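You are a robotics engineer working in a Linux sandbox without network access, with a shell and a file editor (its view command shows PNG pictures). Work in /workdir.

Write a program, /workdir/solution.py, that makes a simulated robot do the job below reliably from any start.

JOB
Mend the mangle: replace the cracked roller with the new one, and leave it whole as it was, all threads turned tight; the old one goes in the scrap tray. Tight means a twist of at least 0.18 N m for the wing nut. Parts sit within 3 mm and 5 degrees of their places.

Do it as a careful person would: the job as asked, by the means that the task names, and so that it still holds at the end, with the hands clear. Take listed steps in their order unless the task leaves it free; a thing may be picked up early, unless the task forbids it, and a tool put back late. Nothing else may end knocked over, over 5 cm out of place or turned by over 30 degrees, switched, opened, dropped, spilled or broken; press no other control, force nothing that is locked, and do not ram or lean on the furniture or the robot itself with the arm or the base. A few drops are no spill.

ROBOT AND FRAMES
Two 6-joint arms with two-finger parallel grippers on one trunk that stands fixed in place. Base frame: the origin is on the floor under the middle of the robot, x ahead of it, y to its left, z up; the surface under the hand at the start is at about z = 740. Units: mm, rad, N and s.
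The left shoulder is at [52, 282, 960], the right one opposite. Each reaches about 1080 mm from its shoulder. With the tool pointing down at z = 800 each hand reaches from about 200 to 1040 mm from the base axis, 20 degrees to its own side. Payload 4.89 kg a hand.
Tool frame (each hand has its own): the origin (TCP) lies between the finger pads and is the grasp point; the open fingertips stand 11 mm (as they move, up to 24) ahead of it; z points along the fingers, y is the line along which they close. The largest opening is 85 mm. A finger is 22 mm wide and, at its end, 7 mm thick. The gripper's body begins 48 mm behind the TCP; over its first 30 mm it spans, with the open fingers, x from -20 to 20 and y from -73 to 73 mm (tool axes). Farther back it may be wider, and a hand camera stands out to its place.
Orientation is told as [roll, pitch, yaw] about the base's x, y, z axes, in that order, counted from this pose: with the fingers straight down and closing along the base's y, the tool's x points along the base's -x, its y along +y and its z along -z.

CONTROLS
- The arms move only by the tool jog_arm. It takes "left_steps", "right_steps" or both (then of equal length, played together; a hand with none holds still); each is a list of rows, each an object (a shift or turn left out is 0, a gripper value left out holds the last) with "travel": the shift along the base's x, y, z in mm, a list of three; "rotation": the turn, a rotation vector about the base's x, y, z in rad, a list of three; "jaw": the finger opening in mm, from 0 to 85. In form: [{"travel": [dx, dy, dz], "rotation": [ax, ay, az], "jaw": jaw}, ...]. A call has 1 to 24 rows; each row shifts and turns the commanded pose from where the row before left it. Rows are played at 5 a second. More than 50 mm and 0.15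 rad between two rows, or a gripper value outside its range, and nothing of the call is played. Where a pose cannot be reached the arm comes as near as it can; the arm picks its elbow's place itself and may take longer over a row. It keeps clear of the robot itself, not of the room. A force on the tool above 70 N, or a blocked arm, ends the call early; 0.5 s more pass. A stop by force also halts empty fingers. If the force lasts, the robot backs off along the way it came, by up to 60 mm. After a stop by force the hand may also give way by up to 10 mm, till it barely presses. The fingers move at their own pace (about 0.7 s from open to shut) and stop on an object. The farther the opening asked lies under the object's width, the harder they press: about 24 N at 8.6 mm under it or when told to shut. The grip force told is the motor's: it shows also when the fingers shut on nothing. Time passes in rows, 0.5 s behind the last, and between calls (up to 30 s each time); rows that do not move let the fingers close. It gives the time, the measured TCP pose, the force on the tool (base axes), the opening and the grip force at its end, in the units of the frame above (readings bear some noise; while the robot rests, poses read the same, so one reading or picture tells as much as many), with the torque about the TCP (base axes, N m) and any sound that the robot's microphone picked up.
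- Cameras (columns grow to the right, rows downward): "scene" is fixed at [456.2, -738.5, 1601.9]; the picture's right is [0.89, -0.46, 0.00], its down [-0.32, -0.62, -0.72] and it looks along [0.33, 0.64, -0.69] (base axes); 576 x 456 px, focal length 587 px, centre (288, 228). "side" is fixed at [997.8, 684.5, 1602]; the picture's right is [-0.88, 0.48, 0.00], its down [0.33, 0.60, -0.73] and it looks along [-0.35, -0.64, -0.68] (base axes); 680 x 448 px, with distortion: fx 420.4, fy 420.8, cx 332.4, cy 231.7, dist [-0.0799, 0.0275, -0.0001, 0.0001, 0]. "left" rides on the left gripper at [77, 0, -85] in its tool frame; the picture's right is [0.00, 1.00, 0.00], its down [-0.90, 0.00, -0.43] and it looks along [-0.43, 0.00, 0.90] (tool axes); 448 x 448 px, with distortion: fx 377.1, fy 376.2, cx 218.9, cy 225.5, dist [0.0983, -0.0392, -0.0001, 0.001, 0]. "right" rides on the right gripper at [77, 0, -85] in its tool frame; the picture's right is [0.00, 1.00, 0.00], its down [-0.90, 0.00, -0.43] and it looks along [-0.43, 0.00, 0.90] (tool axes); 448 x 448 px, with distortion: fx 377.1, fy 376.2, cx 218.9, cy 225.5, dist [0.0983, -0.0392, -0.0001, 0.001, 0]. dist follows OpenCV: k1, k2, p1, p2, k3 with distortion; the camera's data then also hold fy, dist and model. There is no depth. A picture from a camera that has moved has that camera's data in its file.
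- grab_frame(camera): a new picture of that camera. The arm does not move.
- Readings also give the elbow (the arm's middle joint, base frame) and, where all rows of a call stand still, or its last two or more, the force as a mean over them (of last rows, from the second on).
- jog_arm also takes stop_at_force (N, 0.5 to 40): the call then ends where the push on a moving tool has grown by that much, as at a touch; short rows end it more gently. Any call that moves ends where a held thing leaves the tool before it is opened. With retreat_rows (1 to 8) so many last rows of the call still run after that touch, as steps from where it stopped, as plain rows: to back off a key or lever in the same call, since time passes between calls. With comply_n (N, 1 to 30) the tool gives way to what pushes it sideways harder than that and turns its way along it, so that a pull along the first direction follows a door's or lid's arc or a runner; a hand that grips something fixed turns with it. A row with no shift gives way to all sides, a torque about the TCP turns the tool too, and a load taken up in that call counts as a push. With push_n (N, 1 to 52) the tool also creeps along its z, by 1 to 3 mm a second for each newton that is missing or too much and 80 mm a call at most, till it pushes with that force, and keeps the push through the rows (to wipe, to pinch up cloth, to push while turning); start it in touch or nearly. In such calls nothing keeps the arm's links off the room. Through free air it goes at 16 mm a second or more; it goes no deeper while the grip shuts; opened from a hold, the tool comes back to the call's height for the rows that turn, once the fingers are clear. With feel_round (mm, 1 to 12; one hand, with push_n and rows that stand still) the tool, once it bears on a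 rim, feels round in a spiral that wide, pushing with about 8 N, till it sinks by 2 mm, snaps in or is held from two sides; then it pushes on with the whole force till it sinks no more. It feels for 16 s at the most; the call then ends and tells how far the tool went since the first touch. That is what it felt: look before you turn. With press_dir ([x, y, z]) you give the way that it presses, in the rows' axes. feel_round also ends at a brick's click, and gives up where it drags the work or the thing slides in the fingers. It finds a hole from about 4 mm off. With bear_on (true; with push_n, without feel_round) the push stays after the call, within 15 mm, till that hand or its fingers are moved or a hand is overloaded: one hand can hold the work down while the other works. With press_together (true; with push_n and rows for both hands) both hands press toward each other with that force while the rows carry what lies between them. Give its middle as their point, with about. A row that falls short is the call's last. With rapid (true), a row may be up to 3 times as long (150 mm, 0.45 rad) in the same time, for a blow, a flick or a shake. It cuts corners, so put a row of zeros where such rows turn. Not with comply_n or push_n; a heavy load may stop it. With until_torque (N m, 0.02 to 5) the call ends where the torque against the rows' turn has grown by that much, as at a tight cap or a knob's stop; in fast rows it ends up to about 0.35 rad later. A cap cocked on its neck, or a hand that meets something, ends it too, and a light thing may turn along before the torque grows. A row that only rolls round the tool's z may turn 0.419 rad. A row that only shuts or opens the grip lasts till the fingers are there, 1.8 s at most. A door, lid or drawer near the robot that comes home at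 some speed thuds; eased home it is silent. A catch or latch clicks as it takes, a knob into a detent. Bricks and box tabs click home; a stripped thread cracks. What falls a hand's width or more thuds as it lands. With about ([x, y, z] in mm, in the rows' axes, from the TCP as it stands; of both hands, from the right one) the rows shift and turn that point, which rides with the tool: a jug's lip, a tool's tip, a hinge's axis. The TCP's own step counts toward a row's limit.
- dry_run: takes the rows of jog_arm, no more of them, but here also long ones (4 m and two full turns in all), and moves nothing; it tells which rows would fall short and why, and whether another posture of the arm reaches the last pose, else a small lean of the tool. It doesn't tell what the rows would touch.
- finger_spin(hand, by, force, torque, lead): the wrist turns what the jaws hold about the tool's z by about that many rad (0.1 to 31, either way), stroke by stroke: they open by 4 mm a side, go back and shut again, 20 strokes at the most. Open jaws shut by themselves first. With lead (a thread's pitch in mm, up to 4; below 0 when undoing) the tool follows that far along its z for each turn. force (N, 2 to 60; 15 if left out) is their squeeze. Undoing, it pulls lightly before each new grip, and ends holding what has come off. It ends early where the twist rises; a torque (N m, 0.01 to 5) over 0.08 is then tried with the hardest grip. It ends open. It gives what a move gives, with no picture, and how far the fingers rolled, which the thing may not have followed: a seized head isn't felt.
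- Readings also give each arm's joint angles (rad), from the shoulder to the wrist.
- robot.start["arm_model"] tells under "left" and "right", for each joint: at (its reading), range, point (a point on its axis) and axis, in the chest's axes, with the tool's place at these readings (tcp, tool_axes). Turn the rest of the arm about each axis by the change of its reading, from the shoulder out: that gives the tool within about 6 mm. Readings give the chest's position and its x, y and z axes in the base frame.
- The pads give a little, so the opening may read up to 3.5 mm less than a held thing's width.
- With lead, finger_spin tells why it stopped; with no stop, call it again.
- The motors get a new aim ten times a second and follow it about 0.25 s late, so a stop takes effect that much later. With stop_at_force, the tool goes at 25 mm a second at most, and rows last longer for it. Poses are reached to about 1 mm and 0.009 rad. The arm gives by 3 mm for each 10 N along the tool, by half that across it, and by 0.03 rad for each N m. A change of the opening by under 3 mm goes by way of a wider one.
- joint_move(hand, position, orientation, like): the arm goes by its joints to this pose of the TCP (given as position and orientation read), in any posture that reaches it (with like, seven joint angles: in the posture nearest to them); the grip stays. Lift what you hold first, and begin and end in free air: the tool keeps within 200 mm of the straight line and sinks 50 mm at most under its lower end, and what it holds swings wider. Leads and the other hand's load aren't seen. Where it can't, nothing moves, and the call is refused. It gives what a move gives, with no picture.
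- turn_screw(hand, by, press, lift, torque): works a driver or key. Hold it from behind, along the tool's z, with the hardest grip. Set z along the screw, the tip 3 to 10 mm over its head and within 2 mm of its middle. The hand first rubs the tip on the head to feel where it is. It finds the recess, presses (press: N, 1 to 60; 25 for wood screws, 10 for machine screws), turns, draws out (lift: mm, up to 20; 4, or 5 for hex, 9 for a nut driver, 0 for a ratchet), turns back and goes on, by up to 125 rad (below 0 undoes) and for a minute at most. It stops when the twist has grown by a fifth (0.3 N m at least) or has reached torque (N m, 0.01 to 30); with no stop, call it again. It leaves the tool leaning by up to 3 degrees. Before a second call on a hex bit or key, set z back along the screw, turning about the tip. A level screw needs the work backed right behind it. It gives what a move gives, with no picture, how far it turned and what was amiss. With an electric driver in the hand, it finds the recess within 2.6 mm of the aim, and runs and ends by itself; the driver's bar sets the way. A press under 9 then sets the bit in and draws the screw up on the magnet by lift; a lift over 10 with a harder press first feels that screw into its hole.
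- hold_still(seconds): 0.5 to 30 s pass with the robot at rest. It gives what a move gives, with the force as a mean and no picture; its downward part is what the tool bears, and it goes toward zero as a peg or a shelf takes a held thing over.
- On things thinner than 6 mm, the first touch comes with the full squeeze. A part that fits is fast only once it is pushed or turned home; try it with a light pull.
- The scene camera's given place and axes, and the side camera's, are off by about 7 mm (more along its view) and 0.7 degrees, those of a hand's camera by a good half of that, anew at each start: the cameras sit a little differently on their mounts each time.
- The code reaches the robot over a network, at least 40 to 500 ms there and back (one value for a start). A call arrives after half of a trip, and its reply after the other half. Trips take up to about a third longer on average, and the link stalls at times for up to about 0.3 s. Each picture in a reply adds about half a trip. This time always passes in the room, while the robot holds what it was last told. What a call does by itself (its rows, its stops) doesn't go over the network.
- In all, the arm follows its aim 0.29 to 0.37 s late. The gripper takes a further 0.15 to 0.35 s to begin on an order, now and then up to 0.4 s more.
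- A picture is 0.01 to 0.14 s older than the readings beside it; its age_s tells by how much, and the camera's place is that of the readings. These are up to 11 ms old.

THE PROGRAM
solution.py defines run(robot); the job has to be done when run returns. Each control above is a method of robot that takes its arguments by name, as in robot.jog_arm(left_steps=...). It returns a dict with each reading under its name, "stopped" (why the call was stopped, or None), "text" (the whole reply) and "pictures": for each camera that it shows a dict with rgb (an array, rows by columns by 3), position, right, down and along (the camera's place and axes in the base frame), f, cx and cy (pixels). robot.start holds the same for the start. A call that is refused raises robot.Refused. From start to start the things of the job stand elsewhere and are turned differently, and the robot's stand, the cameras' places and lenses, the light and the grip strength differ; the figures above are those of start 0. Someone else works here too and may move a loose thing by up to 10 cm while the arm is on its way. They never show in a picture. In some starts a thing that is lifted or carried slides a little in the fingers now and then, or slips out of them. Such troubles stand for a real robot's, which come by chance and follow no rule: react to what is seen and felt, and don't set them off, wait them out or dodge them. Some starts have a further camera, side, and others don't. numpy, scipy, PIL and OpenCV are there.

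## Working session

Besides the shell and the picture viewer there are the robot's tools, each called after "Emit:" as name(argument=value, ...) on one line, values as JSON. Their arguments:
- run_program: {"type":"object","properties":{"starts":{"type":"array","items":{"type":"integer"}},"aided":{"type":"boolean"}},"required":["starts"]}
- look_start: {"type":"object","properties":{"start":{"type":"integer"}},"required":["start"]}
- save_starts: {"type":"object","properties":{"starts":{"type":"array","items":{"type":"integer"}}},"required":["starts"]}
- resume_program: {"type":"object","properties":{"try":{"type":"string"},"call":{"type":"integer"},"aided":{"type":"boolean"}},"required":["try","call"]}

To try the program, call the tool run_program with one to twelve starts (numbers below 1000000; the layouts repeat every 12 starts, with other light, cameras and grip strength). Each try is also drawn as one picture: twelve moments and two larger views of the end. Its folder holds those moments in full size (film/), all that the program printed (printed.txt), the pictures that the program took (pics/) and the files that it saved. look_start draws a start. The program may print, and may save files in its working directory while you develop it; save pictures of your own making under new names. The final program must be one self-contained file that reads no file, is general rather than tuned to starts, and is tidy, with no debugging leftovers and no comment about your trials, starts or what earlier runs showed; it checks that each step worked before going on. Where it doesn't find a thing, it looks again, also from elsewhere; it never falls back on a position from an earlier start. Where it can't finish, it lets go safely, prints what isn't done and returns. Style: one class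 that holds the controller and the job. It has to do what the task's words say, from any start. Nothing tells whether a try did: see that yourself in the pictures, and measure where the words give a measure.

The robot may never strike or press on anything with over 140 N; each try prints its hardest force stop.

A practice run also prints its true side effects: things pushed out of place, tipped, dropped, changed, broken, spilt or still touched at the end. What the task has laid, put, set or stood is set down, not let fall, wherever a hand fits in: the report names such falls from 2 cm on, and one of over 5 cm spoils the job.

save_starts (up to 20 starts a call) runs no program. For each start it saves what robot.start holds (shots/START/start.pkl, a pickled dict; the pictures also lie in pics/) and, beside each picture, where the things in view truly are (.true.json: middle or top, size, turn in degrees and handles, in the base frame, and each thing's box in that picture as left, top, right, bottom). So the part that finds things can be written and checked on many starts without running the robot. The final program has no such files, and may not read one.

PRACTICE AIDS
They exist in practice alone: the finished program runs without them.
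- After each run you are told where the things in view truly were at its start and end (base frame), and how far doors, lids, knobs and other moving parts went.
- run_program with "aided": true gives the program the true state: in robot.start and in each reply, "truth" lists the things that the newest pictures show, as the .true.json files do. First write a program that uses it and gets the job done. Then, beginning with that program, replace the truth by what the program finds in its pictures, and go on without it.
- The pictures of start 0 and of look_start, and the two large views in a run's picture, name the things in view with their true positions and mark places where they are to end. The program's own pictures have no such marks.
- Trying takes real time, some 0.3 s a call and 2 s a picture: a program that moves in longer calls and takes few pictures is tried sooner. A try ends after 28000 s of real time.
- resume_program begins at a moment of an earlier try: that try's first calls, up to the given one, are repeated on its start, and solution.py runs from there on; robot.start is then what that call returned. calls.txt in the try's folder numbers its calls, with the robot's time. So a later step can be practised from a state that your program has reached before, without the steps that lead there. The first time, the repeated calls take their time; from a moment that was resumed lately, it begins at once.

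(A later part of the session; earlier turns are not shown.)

```bash
cd /workdir; for d in runs/014*; do echo $d; grep -E 'EVENT|LOST|MOVED|GIVEUP' $d/log.txt | cut -c1-290; done
```

```text
runs/014_start0
EVENT 148.9 stopped in row 9 (left hand): the held thing left the tool; the commanded pose is now the measured one ['heard: thud'] {'left': ([613.0, 189.7, 784.0], 0.0, array([ -0. ,   0. , -27.9]), 9)}
LOST wing nut over [([616.0, 190.0, 751.0], -90.0, 1), ([762.0, -111.0, 963.0], -87.0, 0)]
EVENT 156.8 None ['heard: thud'] {'left': ([545.3, 329.3, 1050.1], 48.2, array([-5.7, 11.6,  1.7]), 12)}
MOVED wing nut [16. 15. -4.]
runs/014_start11
LOST bearing block grip [([495.0, 206.0, 759.0], -90.0, 0), ([534.0, -150.0, 759.0], -90.0, 0)]
LOST bearing block over [([495.0, 206.0, 759.0], -90.0, 0), ([534.0, -150.0, 759.0], -90.0, 0)]
MOVED bearing block [-39. -44.   4.]
runs/014_start12
LOST wing nut grip [([726.0, 112.0, 949.0], -90.0, 0), ([762.0, -111.0, 963.0], -89.0, 0)]
LOST wing nut over [([725.0, 112.0, 974.0], -90.0, 1), ([762.0, -111.0, 963.0], -89.0, 0)]
EVENT 137.8 None ['heard: thud'] {'left': ([725.2, 111.6, 1005.4], 47.9, array([0., 0., 0.]), 1)}
EVENT 355.7 None ['heard: thud'] {'right': ([531.8, -199.6, 999.5], 6.7, array([ 0. ,  0. , 11.8]), 18)}
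EVENT 356.7 stopped in row 2 (right hand): the held thing left the tool; the commanded pose is now the measured one [] {'right': ([540.9, -196.1, 1000.1], 0.0, array([26.4, 11. ,  0. ]), 8)}
LOST bearing block over [([745.0, 111.0, 869.0], -90.0, 0), ([531.0, -240.0, 755.0], -95.0, 90)]
GIVEUP bearing block {'name': 'bearing block', 'centre': [531.0, -240.0, 755.0], 'size': [29.0, 28.0, 38.0], 'yaw': -95.0, 'tilt': 90, 'foot_top_z': [740.0, 769.0]}
GIVEUP wing nut {'name': 'wing nut', 'centre': [614.0, -9.0, 747.0], 'size': [38.0, 17.0, 22.0], 'yaw': 135.0, 'tilt': 97, 'foot_top_z': [733.0, 760.0]}
runs/014_start16
LOST wing nut grip [([726.0, 62.0, 949.0], -90.0, 0), ([762.0, -160.0, 963.0], -89.0, 0)]
EVENT 144.9 stopped in row 3 (left hand): the held thing left the tool; the commanded pose is now the measured one ['heard: thud'] {'left': ([725.8, 61.8, 1002.6], 0.3, array([0. , 0. , 8.3]), 3)}
LOST wing nut over [([568.0, 206.0, 747.0], 43.0, 97), ([762.0, -160.0, 963.0], -89.0, 0)]
EVENT 331.2 None ['heard: thud, thud'] {'left': ([545.2, 279.6, 1050.1], 85.4, array([-17.6,  29.9,   1.8]), 11)}
MOVED leaf spring [-7. -3. -2.]
GIVEUP wing nut {'name': 'wing nut', 'centre': [568.0, 206.0, 747.0], 'size': [38.0, 17.0, 22.0], 'yaw': 43.0, 'tilt': 97, 'foot_top_z': [733.0, 760.0]}
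runs/014_start17
LOST wing nut grip [([676.0, 262.0, 956.0], -90.0, 0), ([712.0, 39.0, 963.0], -89.0, 0)]
LOST wing nut over [([676.0, 262.0, 979.0], -90.0, 0), ([712.0, 39.0, 963.0], -89.0, 0)]
EVENT 178.5 stopped in row 6 (left hand): the held thing left the tool; the commanded pose is now the measured one [] {'left': ([603.4, 150.4, 976.1], 55.6, array([-27.5,   0. ,   0. ]), 8)}
EVENT 180.9 stopped in row 6 (left hand): the force on the tool passed its limit at 71 N (the readings are from after the stop); the commanded pose is now the measured one ['stops so far: 1, the hardest at 71 N'] {'left': ([564.0, 150.1, 931.4], 0.2, array([-14.4,  -0. , -22.6]), 10)}
LOST top bar over [([607.0, 174.0, 907.0], -138.0, 10)]
EVENT 183.3 None ['stops so far: 1, the hardest at 71 N'] {'left': ([563.5, 150.0, 932.0], 75.6, array([0., 0., 0.]), 1)}
EVENT 185.6 None ['stops so far: 1, the hardest at 71 N'] {'left': ([564.1, 150.2, 1028.7], 75.6, array([-0.2, -0. , 32.9]), 3)}
EVENT 188.8 None ['stops so far: 1, the hardest at 71 N'] {'left': ([493.9, 478.7, 1050.6], 75.6, array([-5.8, 27.5,  1.8]), 12)}
EVENT 192.2 None ['stops so far: 1, the hardest at 71 N'] {'left': ([693.1, 149.1, 1021.0], 45.3, array([ 16.7, -27.5,  -2.5]), 12)}
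EVENT 193.4 None ['stops so far: 1, the hardest at 71 N'] {'left': ([694.2, 147.6, 971.0], 45.3, array([ -0. ,  -0. , -25.5]), 2)}
EVENT 196.0 None ['stops so far: 1, the hardest at 71 N'] {'left': ([694.3, 149.1, 926.3], 45.3, array([ 0.,  0., -5.]), 9)}
EVENT 197.8 None ['stops so far: 1, the hardest at 71 N'] {'left': ([694.3, 149.1, 926.5], 22.1, array([0., 0., 0.]), 2)}
EVENT 200.2 None ['stops so far: 1, the hardest at 71 N'] {'left': ([695.0, 149.2, 990.6], 22.1, array([ 0. ,  0. , 10.8]), 6)}
EVENT 202.0 None ['stops so far: 1, the hardest at 71 N'] {'left': ([554.7, 149.8, 990.5], 22.1, array([-28.,   0.,   0.]), 5)}
EVENT 204.4 None ['stops so far: 1, the hardest at 71 N'] {'left': ([553.2, 149.0, 788.1], 22.1, array([  0. ,   0. , -28.9]), 8)}
EVENT 206.2 stopped in row 5 (left hand): the force on the tool changed by as much as was asked; the commanded pose now lies on the row's line, as far along as the tool got ['stops so far: 1, the hardest at 71 N'] {'left': ([553.7, 148.2, 779.7], 22.1, array([ 0.,  0., -4.]), 5)}
EVENT 207.7 None ['stops so far: 1, the hardest at 71 N'] {'left': ([554.5, 148.8, 779.8], 45.5, array([0., 0., 0.]), 1)}
EVENT 209.7 None ['stops so far: 1, the hardest at 71 N'] {'left': ([555.8, 149.4, 1028.5], 45.5, array([ 0.1,  0.1, 41.7]), 6)}
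EVENT 212.9 None ['stops so far: 1, the hardest at 71 N'] {'left': ([493.5, 482.5, 1051.3], 45.5, array([-5.1, 27.6,  1.8]), 12)}
EVENT 216.0 None ['stops so far: 1, the hardest at 71 N'] {'left': ([690.4, 264.8, 1021.1], 45.5, array([ 28.6, -31.1,  -4.3]), 7)}
EVENT 217.2 None ['stops so far: 1, the hardest at 71 N'] {'left': ([691.8, 263.3, 949.9], 47.6, array([ -0.,   0., -39.]), 2)}
EVENT 218.4 stopped in row 3 (left hand): the force on the tool changed by as much as was asked; the commanded pose now lies on the row's line, as far along as the tool got ['stops so far: 1, the hardest at 71 N'] {'left': ([692.0, 263.1, 950.8], 45.6, array([ 0.,  0., -5.]), 9)}
EVENT 220.4 None ['stops so far: 1, the hardest at 71 N'] {'left': ([694.8, 262.9, 955.6], 4.7, array([0., 0., 0.]), 2)}
LOST bearing block grip [([694.0, 262.0, 870.0], -90.0, 2)]
EVENT 222.4 stopped in row 4 (left hand): the force on the tool passed its limit at 70 N (the readings are from after the stop); the commanded pose is now the measured one ['stops so far: 2, the hardest at 71 N'] {'left': ([694.3, 262.1, 962.0], 3.8, array([ 0. ,  0. , 11.1]), 9)}
LOST bearing block over [([694.0, 262.0, 870.0], -90.0, 2)]
EVENT 225.4 None ['stops so far: 2, the hardest at 71 N'] {'left': ([693.4, 261.4, 961.7], 44.6, array([0., 0., 0.]), 1)}
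EVENT 226.6 None ['stops so far: 2, the hardest at 71 N'] {'left': ([694.4, 259.6, 1031.1], 44.6, array([-0.4, -0.4, 34. ]), 2)}
EVENT 229.1 None ['stops so far: 2, the hardest at 71 N'] {'left': ([492.8, 481.4, 1048.1], 44.6, array([-28.6,  31.5,   2.7]), 7)}
EVENT 231.3 None ['stops so far: 2, the hardest at 71 N'] {'right': ([693.8, 37.8, 1017.9], 45.4, array([28.3, 31.2, -4.1]), 7)}
EVENT 232.5 None ['stops so far: 2, the hardest at 71 N'] {'right': ([692.7, 39.3, 941.1], 45.4, array([ -0.,   0., -39.]), 2)}
EVENT 235.2 None ['stops so far: 2, the hardest at 71 N'] {'right': ([693.7, 38.4, 896.3], 45.4, array([ 0.,  0., -5.]), 9)}
EVENT 237.0 None ['stops so far: 2, the hardest at 71 N'] {'right': ([693.8, 38.2, 896.6], 29.3, array([0., 0., 0.]), 2)}
EVENT 239.8 None ['stops so far: 2, the hardest at 71 N'] {'right': ([694.1, 37.9, 997.8], 29.3, array([ 0. ,  0. , 11.1]), 9)}
EVENT 242.3 None ['stops so far: 2, the hardest at 71 N'] {'right': ([483.5, -51.2, 996.8], 29.3, array([-26.2, -11. ,   0. ]), 8)}
EVENT 244.7 None ['stops so far: 2, the hardest at 71 N'] {'right': ([483.6, -48.8, 798.2], 29.3, array([  0. ,   0. , -28.4]), 8)}
EVENT 246.7 stopped in row 5 (right hand): the force on the tool changed by as much as was asked; the commanded pose now lies on the row's line, as far along as the tool got ['stops so far: 2, the hardest at 71 N'] {'right': ([484.4, -49.5, 785.9], 29.3, array([ 0.,  0., -4.]), 5)}
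EVENT 248.3 None ['stops so far: 2, the hardest at 71 N'] {'right': ([484.3, -49.5, 785.9], 44.9, array([0., 0., 0.]), 1)}
EVENT 250.3 None ['stops so far: 2, the hardest at 71 N'] {'right': ([483.2, -50.3, 1030.0], 44.9, array([-0. ,  0. , 40.7]), 6)}
EVENT 251.7 None ['stops so far: 2, the hardest at 71 N'] {'right': ([495.8, -180.2, 1049.8], 44.9, array([  3.6, -43.2,   6.7]), 3)}
EVENT 255.2 None ['stops so far: 2, the hardest at 71 N'] {'right': ([693.6, 150.5, 1021.7], 55.9, array([16.5, 27.5, -2.5]), 12)}
EVENT 256.7 None ['stops so far: 2, the hardest at 71 N'] {'right': ([693.1, 151.9, 897.4], 55.8, array([  0. ,  -0. , -40.8]), 3)}
EVENT 259.5 None ['stops so far: 2, the hardest at 71 N'] {'right': ([692.2, 149.9, 853.3], 55.8, array([-0. , -0. , -4.5]), 10)}
EVENT 262.1 None ['stops so far: 2, the hardest at 71 N'] {'right': ([692.0, 149.9, 853.2], 41.0, array([0., 0., 0.]), 2)}
EVENT 266.1 None ['stops so far: 2, the hardest at 71 N'] {'right': ([693.3, 150.4, 977.9], 41.0, array([ 0. ,  0. , 11.4]), 11)}
EVENT 269.3 None ['stops so far: 2, the hardest at 71 N'] {'right': ([822.6, -159.6, 977.2], 41.0, array([ 10.8, -25.8,   0. ]), 12)}
EVENT 271.7 None ['stops so far: 2, the hardest at 71 N'] {'right': ([824.2, -158.7, 792.2], 40.5, array([ -0. ,  -0. , -26.9]), 8)}
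EVENT 273.6 stopped in row 5 (right hand): the force on the tool changed by as much as was asked; the commanded pose now lies on the row's line, as far along as the tool got ['stops so far: 2, the hardest at 71 N'] {'right': ([823.3, -159.1, 784.2], 40.5, array([ 0. ,  0. , -3.8]), 6)}
EVENT 275.0 None ['stops so far: 2, the hardest at 71 N'] {'right': ([823.3, -159.1, 784.2], 54.4, array([0., 0., 0.]), 1)}
EVENT 277.0 None ['stops so far: 2, the hardest at 71 N'] {'right': ([823.3, -158.7, 1029.4], 54.4, array([ 0.,  0., 41.]), 6)}
EVENT 280.3 None ['stops so far: 2, the hardest at 71 N'] {'right': ([493.5, -181.8, 1050.1], 54.4, array([-27.4,  -1.8,   1.7]), 12)}
EVENT 283.0 None ['stops so far: 2, the hardest at 71 N'] {'left': ([785.4, 203.7, 1020.6], 84.7, array([ 32.5, -30.7,  -3.1]), 9)}
EVENT 284.4 None ['stops so far: 2, the hardest at 71 N'] {'left': ([784.9, 204.4, 968.2], 84.7, array([  0.,  -0., -26.]), 3)}
EVENT 288.3 None ['stops so far: 2, the hardest at 71 N'] {'left': ([849.6, 205.6, 999.6], 60.1, array([4.6, 0. , 2.3]), 14)}
EVENT 290.1 None ['stops so far: 2, the hardest at 71 N'] {'left': ([848.8, 205.5, 841.0], 60.1, array([  0. ,   0. , -39.3]), 5)}
EVENT 291.8 None ['stops so far: 2, the hardest at 71 N'] {'left': ([850.3, 204.5, 797.9], 60.1, array([  0. ,   0. , -22.5]), 2)}
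EVENT 293.6 None ['stops so far: 2, the hardest at 71 N'] {'left': ([849.8, 204.9, 773.2], 60.1, array([ 0.,  0., -5.]), 5)}
EVENT 296.1 None ['stops so far: 2, the hardest at 71 N'] {'left': ([849.9, 204.9, 773.4], 42.0, array([0., 0., 0.]), 2)}
EVENT 300.7 None ['stops so far: 2, the hardest at 71 N'] {'left': ([849.4, 205.4, 982.8], 42.0, array([ 0. ,  0. , 11.7]), 18)}
EVENT 302.7 None ['stops so far: 2, the hardest at 71 N'] {'left': ([691.5, 149.8, 982.9], 42.0, array([-26. ,  -9.2,   0. ]), 6)}
EVENT 304.0 None ['stops so far: 2, the hardest at 71 N'] {'left': ([692.1, 149.7, 954.7], 41.7, array([  0.,  -0., -29.]), 2)}
EVENT 307.1 stopped in row 11 (left hand): the force on the tool changed by as much as was asked; the commanded pose now lies on the row's line, as far along as the tool got ['stops so far: 2, the hardest at 71 N'] {'left': ([694.8, 149.6, 919.5], 41.2, array([ 0.,  0., -4.]), 24)}
EVENT 308.6 None ['stops so far: 2, the hardest at 71 N'] {'left': ([694.2, 150.6, 919.8], 60.1, array([0., 0., 0.]), 1)}
EVENT 310.0 None ['stops so far: 2, the hardest at 71 N'] {'left': ([693.4, 152.9, 1030.3], 60.1, array([-0.2,  0.3, 36.8]), 3)}
EVENT 313.2 None ['stops so far: 2, the hardest at 71 N'] {'left': ([491.1, 477.9, 1049.5], 84.7, array([-16.6,  27.3,   1.6]), 12)}
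EVENT 315.6 None ['stops so far: 2, the hardest at 71 N'] {'left': ([560.2, 188.7, 1018.9], 84.7, array([  9.3, -41.4,  -4.5]), 8)}
EVENT 318.1 None ['stops so far: 2, the hardest at 71 N'] {'left': ([493.2, 479.6, 1050.9], 84.7, array([-9.3, 41.4,  4.5]), 7)}
EVENT 319.7 None ['stops so far: 2, the hardest at 71 N'] {'left': ([457.1, 349.3, 1018.6], 84.7, array([ -9. , -32.5,  -7.5]), 4)}
EVENT 321.3 None ['stops so far: 2, the hardest at 71 N'] {'left': ([461.8, 348.6, 893.3], 85.3, array([  0. ,   0. , -44.4]), 4)}
GIVEUP bearing block {'name': 'bearing block', 'centre': [694.0, 262.0, 854.0], 'size': [29.0, 28.0, 38.0], 'yaw': -90.0, 'tilt': 0, 'foot_top_z': [835.0, 873.0]}
EVENT 323.4 None ['stops so far: 2, the hardest at 71 N'] {'left': ([491.9, 481.3, 1050.4], 85.1, array([ 7.2, 26. , 32.7]), 5)}
EVENT 325.8 None ['stops so far: 2, the hardest at 71 N'] {'left': ([557.8, 187.6, 1017.5], 85.1, array([  9.3, -41.4,  -4.5]), 8)}
EVENT 328.3 None ['stops so far: 2, the hardest at 71 N'] {'left': ([494.2, 478.7, 1047.8], 85.1, array([-9.3, 41.4,  4.5]), 7)}
EVENT 329.9 None ['stops so far: 2, the hardest at 71 N'] {'right': ([457.4, -49.3, 1020.5], 85.2, array([-9. , 33. , -7.5]), 4)}
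EVENT 331.5 None ['stops so far: 2, the hardest at 71 N'] {'right': ([455.2, -51.7, 884.2], 85.2, array([  0. ,  -0. , -44.4]), 4)}
EVENT 333.2 None ['stops so far: 2, the hardest at 71 N'] {'right': ([484.9, -50.0, 999.2], 45.2, array([ 9. ,  0. , 37.8]), 3)}
EVENT 335.0 None ['stops so far: 2, the hardest at 71 N'] {'right': ([487.0, -50.5, 857.3], 45.2, array([  0.,   0., -36.]), 5)}
EVENT 336.5 None ['stops so far: 2, the hardest at 71 N'] {'right': ([486.7, -50.8, 810.8], 45.2, array([  0. ,   0. , -22.5]), 2)}
EVENT 338.3 None ['stops so far: 2, the hardest at 71 N'] {'right': ([484.7, -49.9, 786.4], 45.2, array([ 0.,  0., -5.]), 5)}
EVENT 339.9 None ['stops so far: 2, the hardest at 71 N'] {'right': ([484.8, -49.8, 786.4], 29.1, array([0., 0., 0.]), 2)}
EVENT 344.6 None ['stops so far: 2, the hardest at 71 N'] {'right': ([483.8, -50.4, 999.3], 29.1, array([ 0. ,  0. , 11.8]), 18)}
EVENT 347.0 None ['stops so far: 2, the hardest at 71 N'] {'right': ([692.6, 36.6, 998.9], 29.1, array([26.1, 11. ,  0. ]), 8)}
EVENT 348.4 None ['stops so far: 2, the hardest at 71 N'] {'right': ([692.5, 36.5, 967.4], 29.1, array([  0.,   0., -16.]), 3)}
EVENT 353.5 None ['stops so far: 2, the hardest at 71 N'] {'right': ([693.0, 38.1, 888.9], 29.1, array([ 0. ,  0. , -3.9]), 20)}
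EVENT 354.9 None ['stops so far: 2, the hardest at 71 N'] {'right': ([693.0, 38.1, 889.0], 44.7, array([0., 0., 0.]), 1)}
EVENT 356.6 None ['stops so far: 2, the hardest at 71 N'] {'right': ([695.4, 37.1, 1028.8], 44.7, array([-0.2,  0. , 35.2]), 4)}
EVENT 358.8 None ['stops so far: 2, the hardest at 71 N'] {'right': ([491.2, -178.3, 1053.0], 84.6, array([-28.8, -31. ,   3. ]), 7)}
EVENT 361.2 None ['stops so far: 2, the hardest at 71 N'] {'left': ([557.8, 191.6, 1020.5], 85.1, array([  9.3, -41.2,  -4.2]), 8)}
EVENT 363.6 None ['stops so far: 2, the hardest at 71 N'] {'left': ([493.5, 480.4, 1052.1], 85.1, array([-9.3, 41.4,  4.5]), 7)}
EVENT 366.1 None ['stops so far: 2, the hardest at 71 N'] {'left': ([488.7, 147.2, 1021.8], 85.1, array([ -0.6, -41.3,  -3.7]), 8)}
EVENT 367.5 None ['stops so far: 2, the hardest at 71 N'] {'left': ([489.7, 149.0, 969.3], 85.1, array([  0.,  -0., -26.]), 3)}
< truncated lines 119-334 >
..., array([-27.5,   0. ,   0. ]), 8)}
LOST top bar over [([594.0, 150.0, 923.0], -90.0, 0)]
LOST leaf spring grip [([594.0, 150.0, 902.0], -90.0, 0)]
EVENT 217.9 stopped in row 3 (left hand): the held thing left the tool; the commanded pose is now the measured one [] {'left': ([595.6, 149.5, 962.6], 0.0, array([ 0. ,  0. , 10.8]), 6)}
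LOST leaf spring over [([594.0, 150.0, 902.0], -90.0, 0)]
LOST bearing block grip [([594.0, 262.0, 870.0], -90.0, 0), ([594.0, 38.0, 870.0], -90.0, 0)]
EVENT 236.9 stopped in row 3 (left hand): the held thing left the tool; the commanded pose is now the measured one [] {'left': ([593.9, 263.2, 963.2], 0.1, array([ 0. ,  0. , 11.1]), 9)}
LOST bearing block over [([594.0, 262.0, 870.0], -90.0, 0), ([594.0, 38.0, 870.0], -90.0, 0)]
EVENT 248.9 stopped in row 2 (right hand): the force on the tool passed its limit at 70 N (the readings are from after the stop); the commanded pose is now the measured one ['stops so far: 1, the hardest at 70 N'] {'right': ([594.4, 38.3, 953.0], 48.5, array([  0.,  -0., -39.]), 2)}
EVENT 250.4 stopped in row 3 (right hand): the force on the tool changed by as much as was asked; the commanded pose now lies on the row's line, as far along as the tool got ['stops so far: 1, the hardest at 70 N'] {'right': ([594.6, 39.3, 953.3], 45.9, array([-0. , -0. , -4.7]), 12)}
EVENT 252.6 None ['stops so far: 1, the hardest at 70 N'] {'right': ([593.9, 39.4, 955.4], 0.0, array([0., 0., 0.]), 2)}
LOST bearing block grip [([594.0, 262.0, 870.0], -90.0, 0), ([594.0, 38.0, 870.0], -90.0, 0)]
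EVENT 255.3 stopped in row 3 (right hand): the held thing left the tool; the commanded pose is now the measured one ['stops so far: 1, the hardest at 70 N'] {'right': ([594.7, 39.6, 961.5], 0.0, array([ 0. ,  0. , 11.1]), 9)}
LOST bearing block over [([594.0, 262.0, 870.0], -90.0, 0), ([594.0, 38.0, 870.0], -90.0, 0)]
EVENT 258.3 None ['stops so far: 1, the hardest at 70 N'] {'right': ([594.0, 39.7, 962.7], 44.7, array([0., 0., 0.]), 1)}
EVENT 259.7 None ['stops so far: 1, the hardest at 70 N'] {'right': ([593.0, 39.6, 1030.1], 44.7, array([-0.4,  0.1, 34.2]), 2)}
EVENT 262.2 None ['stops so far: 1, the hardest at 70 N'] {'right': ([393.8, -180.5, 1050.8], 44.7, array([-28.4, -31.4,   2.8]), 7)}
EVENT 265.8 None ['stops so far: 1, the hardest at 70 N'] {'right': ([592.3, 150.1, 1020.0], 56.4, array([16.5, 27.5, -2.5]), 12)}
EVENT 267.3 stopped in row 3 (right hand): the force on the tool passed its limit at 70 N (the readings are from after the stop); the commanded pose is now the measured one ['stops so far: 2, the hardest at 70 N'] {'right': ([593.1, 149.9, 957.7], 56.8, array([  0. ,  -0. , -40.8]), 3)}
EVENT 268.8 stopped in row 3 (right hand): the force on the tool changed by as much as was asked; the commanded pose now lies on the row's line, as far along as the tool got ['stops so far: 2, the hardest at 70 N'] {'right': ([593.4, 150.2, 956.9], 58.9, array([-0.1,  0. , -4.8]), 22)}
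EVENT 271.0 None ['stops so far: 2, the hardest at 70 N'] {'right': ([593.1, 150.1, 956.1], 0.0, array([0., 0., 0.]), 2)}
LOST cracked roller grip [([594.0, 150.0, 843.0], -90.0, 0)]
EVENT 275.5 None ['stops so far: 2, the hardest at 70 N'] {'right': ([593.3, 150.1, 1081.8], 0.0, array([ 0. ,  0. , 11.4]), 11)}
LOST cracked roller over [([594.0, 150.0, 843.0], -90.0, 0)]
EVENT 278.8 None ['stops so far: 2, the hardest at 70 N'] {'right': ([593.3, 150.2, 1081.8], 54.0, array([0., 0., 0.]), 1)}
EVENT 280.2 None ['stops so far: 2, the hardest at 70 N'] {'right': ([593.1, 149.3, 1030.1], 54.0, array([ -0.1,   0. , -26. ]), 2)}
EVENT 283.6 None ['stops so far: 2, the hardest at 70 N'] {'right': ([394.0, -179.6, 1050.2], 54.0, array([-16.6, -27.4,   1.7]), 12)}
EVENT 287.4 None ['stops so far: 2, the hardest at 70 N'] {'left': ([689.5, 267.5, 1021.2], 85.1, array([ 32.8, -23.7,  -3.5]), 9)}
EVENT 289.1 None ['stops so far: 2, the hardest at 70 N'] {'left': ([689.6, 267.3, 967.3], 85.1, array([ -0.,  -0., -26.]), 3)}
EVENT 293.7 None ['stops so far: 2, the hardest at 70 N'] {'left': ([754.2, 267.8, 999.6], 60.5, array([4.3, 0. , 2.1]), 15)}
EVENT 295.7 None ['stops so far: 2, the hardest at 70 N'] {'left': ([753.4, 267.6, 843.5], 60.5, array([  0. ,   0. , -39.3]), 5)}
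EVENT 297.9 None ['stops so far: 2, the hardest at 70 N'] {'left': ([753.8, 268.4, 797.5], 60.5, array([  0. ,   0. , -22.5]), 2)}
EVENT 300.1 None ['stops so far: 2, the hardest at 70 N'] {'left': ([753.4, 267.5, 772.1], 60.5, array([ 0.,  0., -5.]), 5)}
EVENT 302.8 None ['stops so far: 2, the hardest at 70 N'] {'left': ([753.7, 267.4, 772.5], 42.0, array([0., 0., 0.]), 2)}
EVENT 308.9 None ['stops so far: 2, the hardest at 70 N'] {'left': ([754.4, 266.3, 982.5], 42.0, array([ 0. ,  0. , 11.7]), 18)}
EVENT 311.4 None ['stops so far: 2, the hardest at 70 N'] {'left': ([593.1, 150.4, 981.7], 41.9, array([-22.9, -16.7,   0. ]), 7)}
EVENT 312.9 None ['stops so far: 2, the hardest at 70 N'] {'left': ([593.6, 150.2, 964.4], 41.9, array([  0.,   0., -29.]), 2)}
EVENT 314.9 stopped in row 2 (left hand): the force on the tool changed by as much as was asked; the commanded pose now lies on the row's line, as far along as the tool got ['stops so far: 2, the hardest at 70 N'] {'left': ([594.1, 150.2, 964.6], 41.9, array([ 0.,  0., -4.]), 24)}
EVENT 316.7 None ['stops so far: 2, the hardest at 70 N'] {'left': ([593.8, 150.2, 963.4], 59.5, array([0., 0., 0.]), 1)}
EVENT 318.2 None ['stops so far: 2, the hardest at 70 N'] {'left': ([593.3, 150.2, 1028.4], 59.5, array([-0.2,  0. , 32.7]), 2)}
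EVENT 321.6 None ['stops so far: 2, the hardest at 70 N'] {'left': ([394.0, 479.9, 1051.0], 85.4, array([-16.6,  27.5,   1.8]), 12)}
EVENT 324.3 None ['stops so far: 2, the hardest at 70 N'] {'left': ([458.7, 189.6, 1019.6], 85.4, array([  9.3, -41.4,  -4.5]), 8)}
EVENT 327.3 None ['stops so far: 2, the hardest at 70 N'] {'left': ([393.0, 479.7, 1051.2], 85.4, array([-9.3, 41.4,  4.5]), 7)}
EVENT 329.1 None ['stops so far: 2, the hardest at 70 N'] {'left': ([356.8, 349.6, 1020.3], 85.4, array([ -9. , -32.5,  -7.5]), 4)}
EVENT 331.0 None ['stops so far: 2, the hardest at 70 N'] {'left': ([356.2, 350.6, 887.6], 85.4, array([  0. ,  -0. , -44.4]), 4)}
GIVEUP bearing block {'name': 'bearing block', 'centre': [594.0, 262.0, 870.0], 'size': [29.0, 28.0, 38.0], 'yaw': -90.0, 'tilt': 0, 'foot_top_z': [851.0, 889.0]}
EVENT 333.6 None ['stops so far: 2, the hardest at 70 N'] {'left': ([393.2, 480.2, 1052.4], 85.4, array([ 7.2, 26. , 32.7]), 5)}
EVENT 336.3 None ['stops so far: 2, the hardest at 70 N'] {'left': ([459.1, 189.0, 1019.5], 85.4, array([  9.3, -41.4,  -4.5]), 8)}
EVENT 339.4 None ['stops so far: 2, the hardest at 70 N'] {'left': ([393.3, 479.5, 1050.9], 85.4, array([-9.3, 41.4,  4.5]), 7)}
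EVENT 341.2 None ['stops so far: 2, the hardest at 70 N'] {'right': ([357.0, -49.1, 1020.4], 84.9, array([-9.2, 32.3, -7.4]), 4)}
EVENT 343.1 None ['stops so far: 2, the hardest at 70 N'] {'right': ([356.8, -50.2, 888.1], 84.9, array([ -0. ,   0. , -44.4]), 4)}
GIVEUP bearing block {'name': 'bearing block', 'centre': [594.0, 38.0, 870.0], 'size': [29.0, 28.0, 38.0], 'yaw': -90.0, 'tilt': 0, 'foot_top_z': [851.0, 889.0]}
EVENT 345.8 None ['stops so far: 2, the hardest at 70 N'] {'right': ([394.8, -181.4, 1050.7], 84.9, array([  7.2, -26. ,  32.7]), 5)}
EVENT 348.4 None ['stops so far: 2, the hardest at 70 N'] {'left': ([459.1, 189.0, 1021.0], 85.4, array([  9.3, -41.4,  -4.5]), 8)}
EVENT 351.5 None ['stops so far: 2, the hardest at 70 N'] {'left': ([394.1, 480.4, 1050.9], 85.4, array([-9.3, 41.4,  4.5]), 7)}
EVENT 354.1 None ['stops so far: 2, the hardest at 70 N'] {'left': ([388.7, 150.1, 1021.2], 85.4, array([ -0.6, -41.2,  -3.8]), 8)}
EVENT 355.8 None ['stops so far: 2, the hardest at 70 N'] {'left': ([389.6, 150.4, 968.6], 85.4, array([ -0.,   0., -26.]), 3)}
GIVEUP leaf spring {'name': 'leaf spring', 'centre': [594.0, 150.0, 902.0], 'size': [242.0, 28.0, 26.0], 'yaw': -90.0, 'tilt': 0, 'foot_top_z': [889.0, 915.0]}
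EVENT 359.0 None ['stops so far: 2, the hardest at 70 N'] {'left': ([393.0, 480.2, 1051.0], 85.4, array([ 0.6, 41.2, 10.3]), 8)}
EVENT 361.6 None ['stops so far: 2, the hardest at 70 N'] {'left': ([457.6, 190.6, 1019.5], 85.4, array([  9.3, -41.4,  -4.5]), 8)}
EVENT 364.7 None ['stops so far: 2, the hardest at 70 N'] {'left': ([393.6, 478.9, 1051.6], 85.4, array([-9.3, 41.4,  4.5]), 7)}
EVENT 367.4 None ['stops so far: 2, the hardest at 70 N'] {'left': ([308.8, 150.7, 1021.7], 85.4, array([-10.6, -41.2,  -3.8]), 8)}
EVENT 369.0 None ['stops so far: 2, the hardest at 70 N'] {'left': ([310.0, 150.6, 969.7], 85.4, array([  0.,   0., -26.]), 3)}
GIVEUP top bar {'name': 'top bar', 'centre': [595.0, 149.0, 923.0], 'size': [270.0, 54.0, 16.0], 'yaw': -90.0, 'tilt': 0, 'foot_top_z': [915.0, 931.0]}
EVENT 372.2 None ['stops so far: 2, the hardest at 70 N'] {'left': ([393.9, 479.6, 1051.7], 85.4, array([10.6, 41.2, 10.3]), 8)}
EVENT 374.9 None ['stops so far: 2, the hardest at 70 N'] {'left': ([457.6, 189.4, 1019.3], 85.4, array([  9.3, -41.4,  -4.5]), 8)}
EVENT 378.0 None ['stops so far: 2, the hardest at 70 N'] {'left': ([394.4, 478.7, 1050.9], 85.4, array([-9.3, 41.4,  4.5]), 7)}
EVENT 379.9 None ['stops so far: 2, the hardest at 70 N'] {'left': ([437.5, 338.7, 1021.0], 85.4, array([ 11. , -35. ,  -7.5]), 4)}
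EVENT 381.7 None ['stops so far: 2, the hardest at 70 N'] {'left': ([437.1, 339.8, 887.9], 85.4, array([  0. ,   0. , -44.4]), 4)}
EVENT 385.7 None ['stops so far: 2, the hardest at 70 N'] {'left': ([463.7, 340.8, 1001.7], 48.6, array([ 2.4,  0.1, 10.3]), 11)}
EVENT 387.7 None ['stops so far: 2, the hardest at 70 N'] {'left': ([464.0, 340.9, 837.6], 48.6, array([  0.,   0., -41.]), 5)}
EVENT 389.7 None ['stops so far: 2, the hardest at 70 N'] {'left': ([464.5, 340.8, 791.6], 48.6, array([ -0. ,   0. , -22.5]), 2)}
EVENT 391.8 None ['stops so far: 2, the hardest at 70 N'] {'left': ([464.2, 341.0, 767.8], 48.6, array([ 0.,  0., -5.]), 5)}
EVENT 393.8 None ['stops so far: 2, the hardest at 70 N'] {'left': ([464.2, 341.0, 767.8], 15.4, array([0., 0., 0.]), 2)}
EVENT 399.2 None ['stops so far: 2, the hardest at 70 N'] {'left': ([464.6, 341.5, 991.6], 15.4, array([ 0. ,  0. , 11.8]), 19)}
EVENT 401.3 None ['stops so far: 2, the hardest at 70 N'] {'left': ([576.2, 261.9, 990.8], 15.4, array([ 22.4, -15.8,   0. ]), 5)}
EVENT 402.8 None ['stops so far: 2, the hardest at 70 N'] {'left': ([575.4, 262.7, 981.7], 15.4, array([  0.,   0., -15.]), 2)}
EVENT 404.8 stopped in row 3 (left hand): the force on the tool changed by as much as was asked; the commanded pose now lies on the row's line, as far along as the tool got ['stops so far: 2, the hardest at 70 N'] {'left': ([576.5, 262.7, 982.4], 15.4, array([ 0.,  0., -4.]), 5)}
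EVENT 406.5 None ['heard: thud, thud', 'stops so far: 2, the hardest at 70 N'] {'left': ([576.3, 262.5, 981.2], 48.1, array([0., 0., 0.]), 1)}
EVENT 408.1 None ['stops so far: 2, the hardest at 70 N'] {'left': ([576.1, 262.8, 1028.8], 48.1, array([-0.1, -0.1, 23.8]), 2)}
EVENT 411.5 None ['stops so far: 2, the hardest at 70 N'] {'left': ([393.5, 478.4, 1050.5], 85.0, array([-15.2,  18.1,   1.8]), 12)}
EVENT 414.2 None ['stops so far: 2, the hardest at 70 N'] {'left': ([458.0, 189.3, 1019.7], 85.0, array([  9.3, -41.4,  -4.5]), 8)}
EVENT 417.2 None ['stops so far: 2, the hardest at 70 N'] {'left': ([394.1, 478.4, 1051.0], 85.0, array([-9.3, 41.4,  4.5]), 7)}
EVENT 419.1 None ['stops so far: 2, the hardest at 70 N'] {'right': ([437.1, -39.6, 1020.6], 84.9, array([10.7, 35.2, -7.6]), 4)}
EVENT 420.9 None ['stops so far: 2, the hardest at 70 N'] {'right': ([437.8, -39.2, 886.7], 84.9, array([  0. ,   0. , -44.4]), 4)}
EVENT 424.7 None ['stops so far: 2, the hardest at 70 N'] {'right': ([463.8, -40.6, 1001.5], 48.1, array([ 2.4,  0. , 10.3]), 11)}
EVENT 426.7 None ['stops so far: 2, the hardest at 70 N'] {'right': ([464.5, -40.3, 836.3], 48.1, array([  0.,   0., -41.]), 5)}
EVENT 428.8 None ['stops so far: 2, the hardest at 70 N'] {'right': ([463.7, -40.4, 791.1], 48.1, array([  0. ,   0. , -22.5]), 2)}
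EVENT 430.8 None ['stops so far: 2, the hardest at 70 N'] {'right': ([463.7, -40.3, 766.7], 48.1, array([ 0.,  0., -5.]), 5)}
EVENT 432.9 None ['stops so far: 2, the hardest at 70 N'] {'right': ([463.6, -40.3, 766.7], 16.0, array([0., 0., 0.]), 2)}
EVENT 438.3 None ['stops so far: 2, the hardest at 70 N'] {'right': ([464.4, -40.0, 990.6], 16.0, array([ 0. ,  0. , 11.8]), 19)}
EVENT 440.6 None ['stops so far: 2, the hardest at 70 N'] {'right': ([613.1, 38.7, 990.0], 16.0, array([24.7, 13. ,  0. ]), 6)}
EVENT 442.0 None ['stops so far: 2, the hardest at 70 N'] {'right': ([612.1, 37.8, 975.2], 16.0, array([  0.,   0., -15.]), 2)}
EVENT 444.6 stopped in row 5 (right hand): the force on the tool changed by as much as was asked; the commanded pose now lies on the row's line, as far along as the tool got ['stops so far: 2, the hardest at 70 N'] {'right': ([612.1, 37.8, 963.9], 16.0, array([ 0.,  0., -4.]), 5)}
EVENT 446.5 None ['stops so far: 2, the hardest at 70 N'] {'right': ([612.1, 37.8, 963.9], 48.8, array([0., 0., 0.]), 1)}
EVENT 447.9 None ['stops so far: 2, the hardest at 70 N'] {'right': ([612.0, 37.5, 1030.5], 48.8, array([ 0. ,  0. , 33.1]), 2)}
EVENT 451.3 None ['stops so far: 2, the hardest at 70 N'] {'right': ([393.3, -179.3, 1049.5], 85.3, array([-18.2, -18.1,   1.6]), 12)}
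EVENT 453.9 None ['stops so far: 2, the hardest at 70 N'] {'left': ([458.6, 190.2, 1018.6], 85.0, array([  9.3, -41.2,  -4.7]), 8)}
EVENT 456.9 None ['stops so far: 2, the hardest at 70 N'] {'left': ([393.9, 478.4, 1049.2], 85.0, array([-9.3, 41.4,  4.5]), 7)}
runs/014_start8
LOST wing nut grip [([676.0, 263.0, 955.0], -90.0, 1), ([712.0, 39.0, 963.0], -89.0, 0)]
LOST wing nut over [([676.0, 262.0, 980.0], -90.0, 1), ([712.0, 39.0, 963.0], -89.0, 0)]
GIVEUP wing nut {'name': 'wing nut', 'centre': [676.0, 262.0, 948.0], 'size': [38.0, 17.0, 22.0], 'yaw': -90.0, 'tilt': 0, 'foot_top_z': [937.0, 959.0]}
runs/014_start9
EVENT 246.4 stopped in row 9 (right hand): the held thing left the tool; the commanded pose is now the measured one [] {'right': ([741.8, 40.1, 980.8], 0.0, array([ 0. ,  0. , 11.1]), 9)}
LOST bearing block over [([535.0, 348.0, 759.0], -90.0, 0), ([744.0, 37.0, 870.0], -90.0, 1)]
EVENT 265.2 None ['heard: thud'] {'right': ([739.3, 150.5, 978.7], 40.8, array([ 0. ,  0. , 11.4]), 11)}
GIVEUP bearing block {'name': 'bearing block', 'centre': [744.0, 262.0, 869.0], 'size': [29.0, 28.0, 38.0], 'yaw': -90.0, 'tilt': 1, 'foot_top_z': [850.0, 888.0]}
EVENT 378.1 stopped in row 19 (left hand): the held thing left the tool; the commanded pose is now the measured one ['heard: thud'] {'left': ([604.6, 150.1, 978.8], 0.0, array([ 0. ,  0. , 11.5]), 19)}
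LOST leaf spring over [([603.0, 150.0, 753.0], -89.0, 0)]
LOST leaf spring grip [([588.0, 84.0, 753.0], -96.0, 0)]
LOST leaf spring over [([588.0, 84.0, 753.0], -96.0, 0)]
MOVED leaf spring [-16. -66.  -2.]
```

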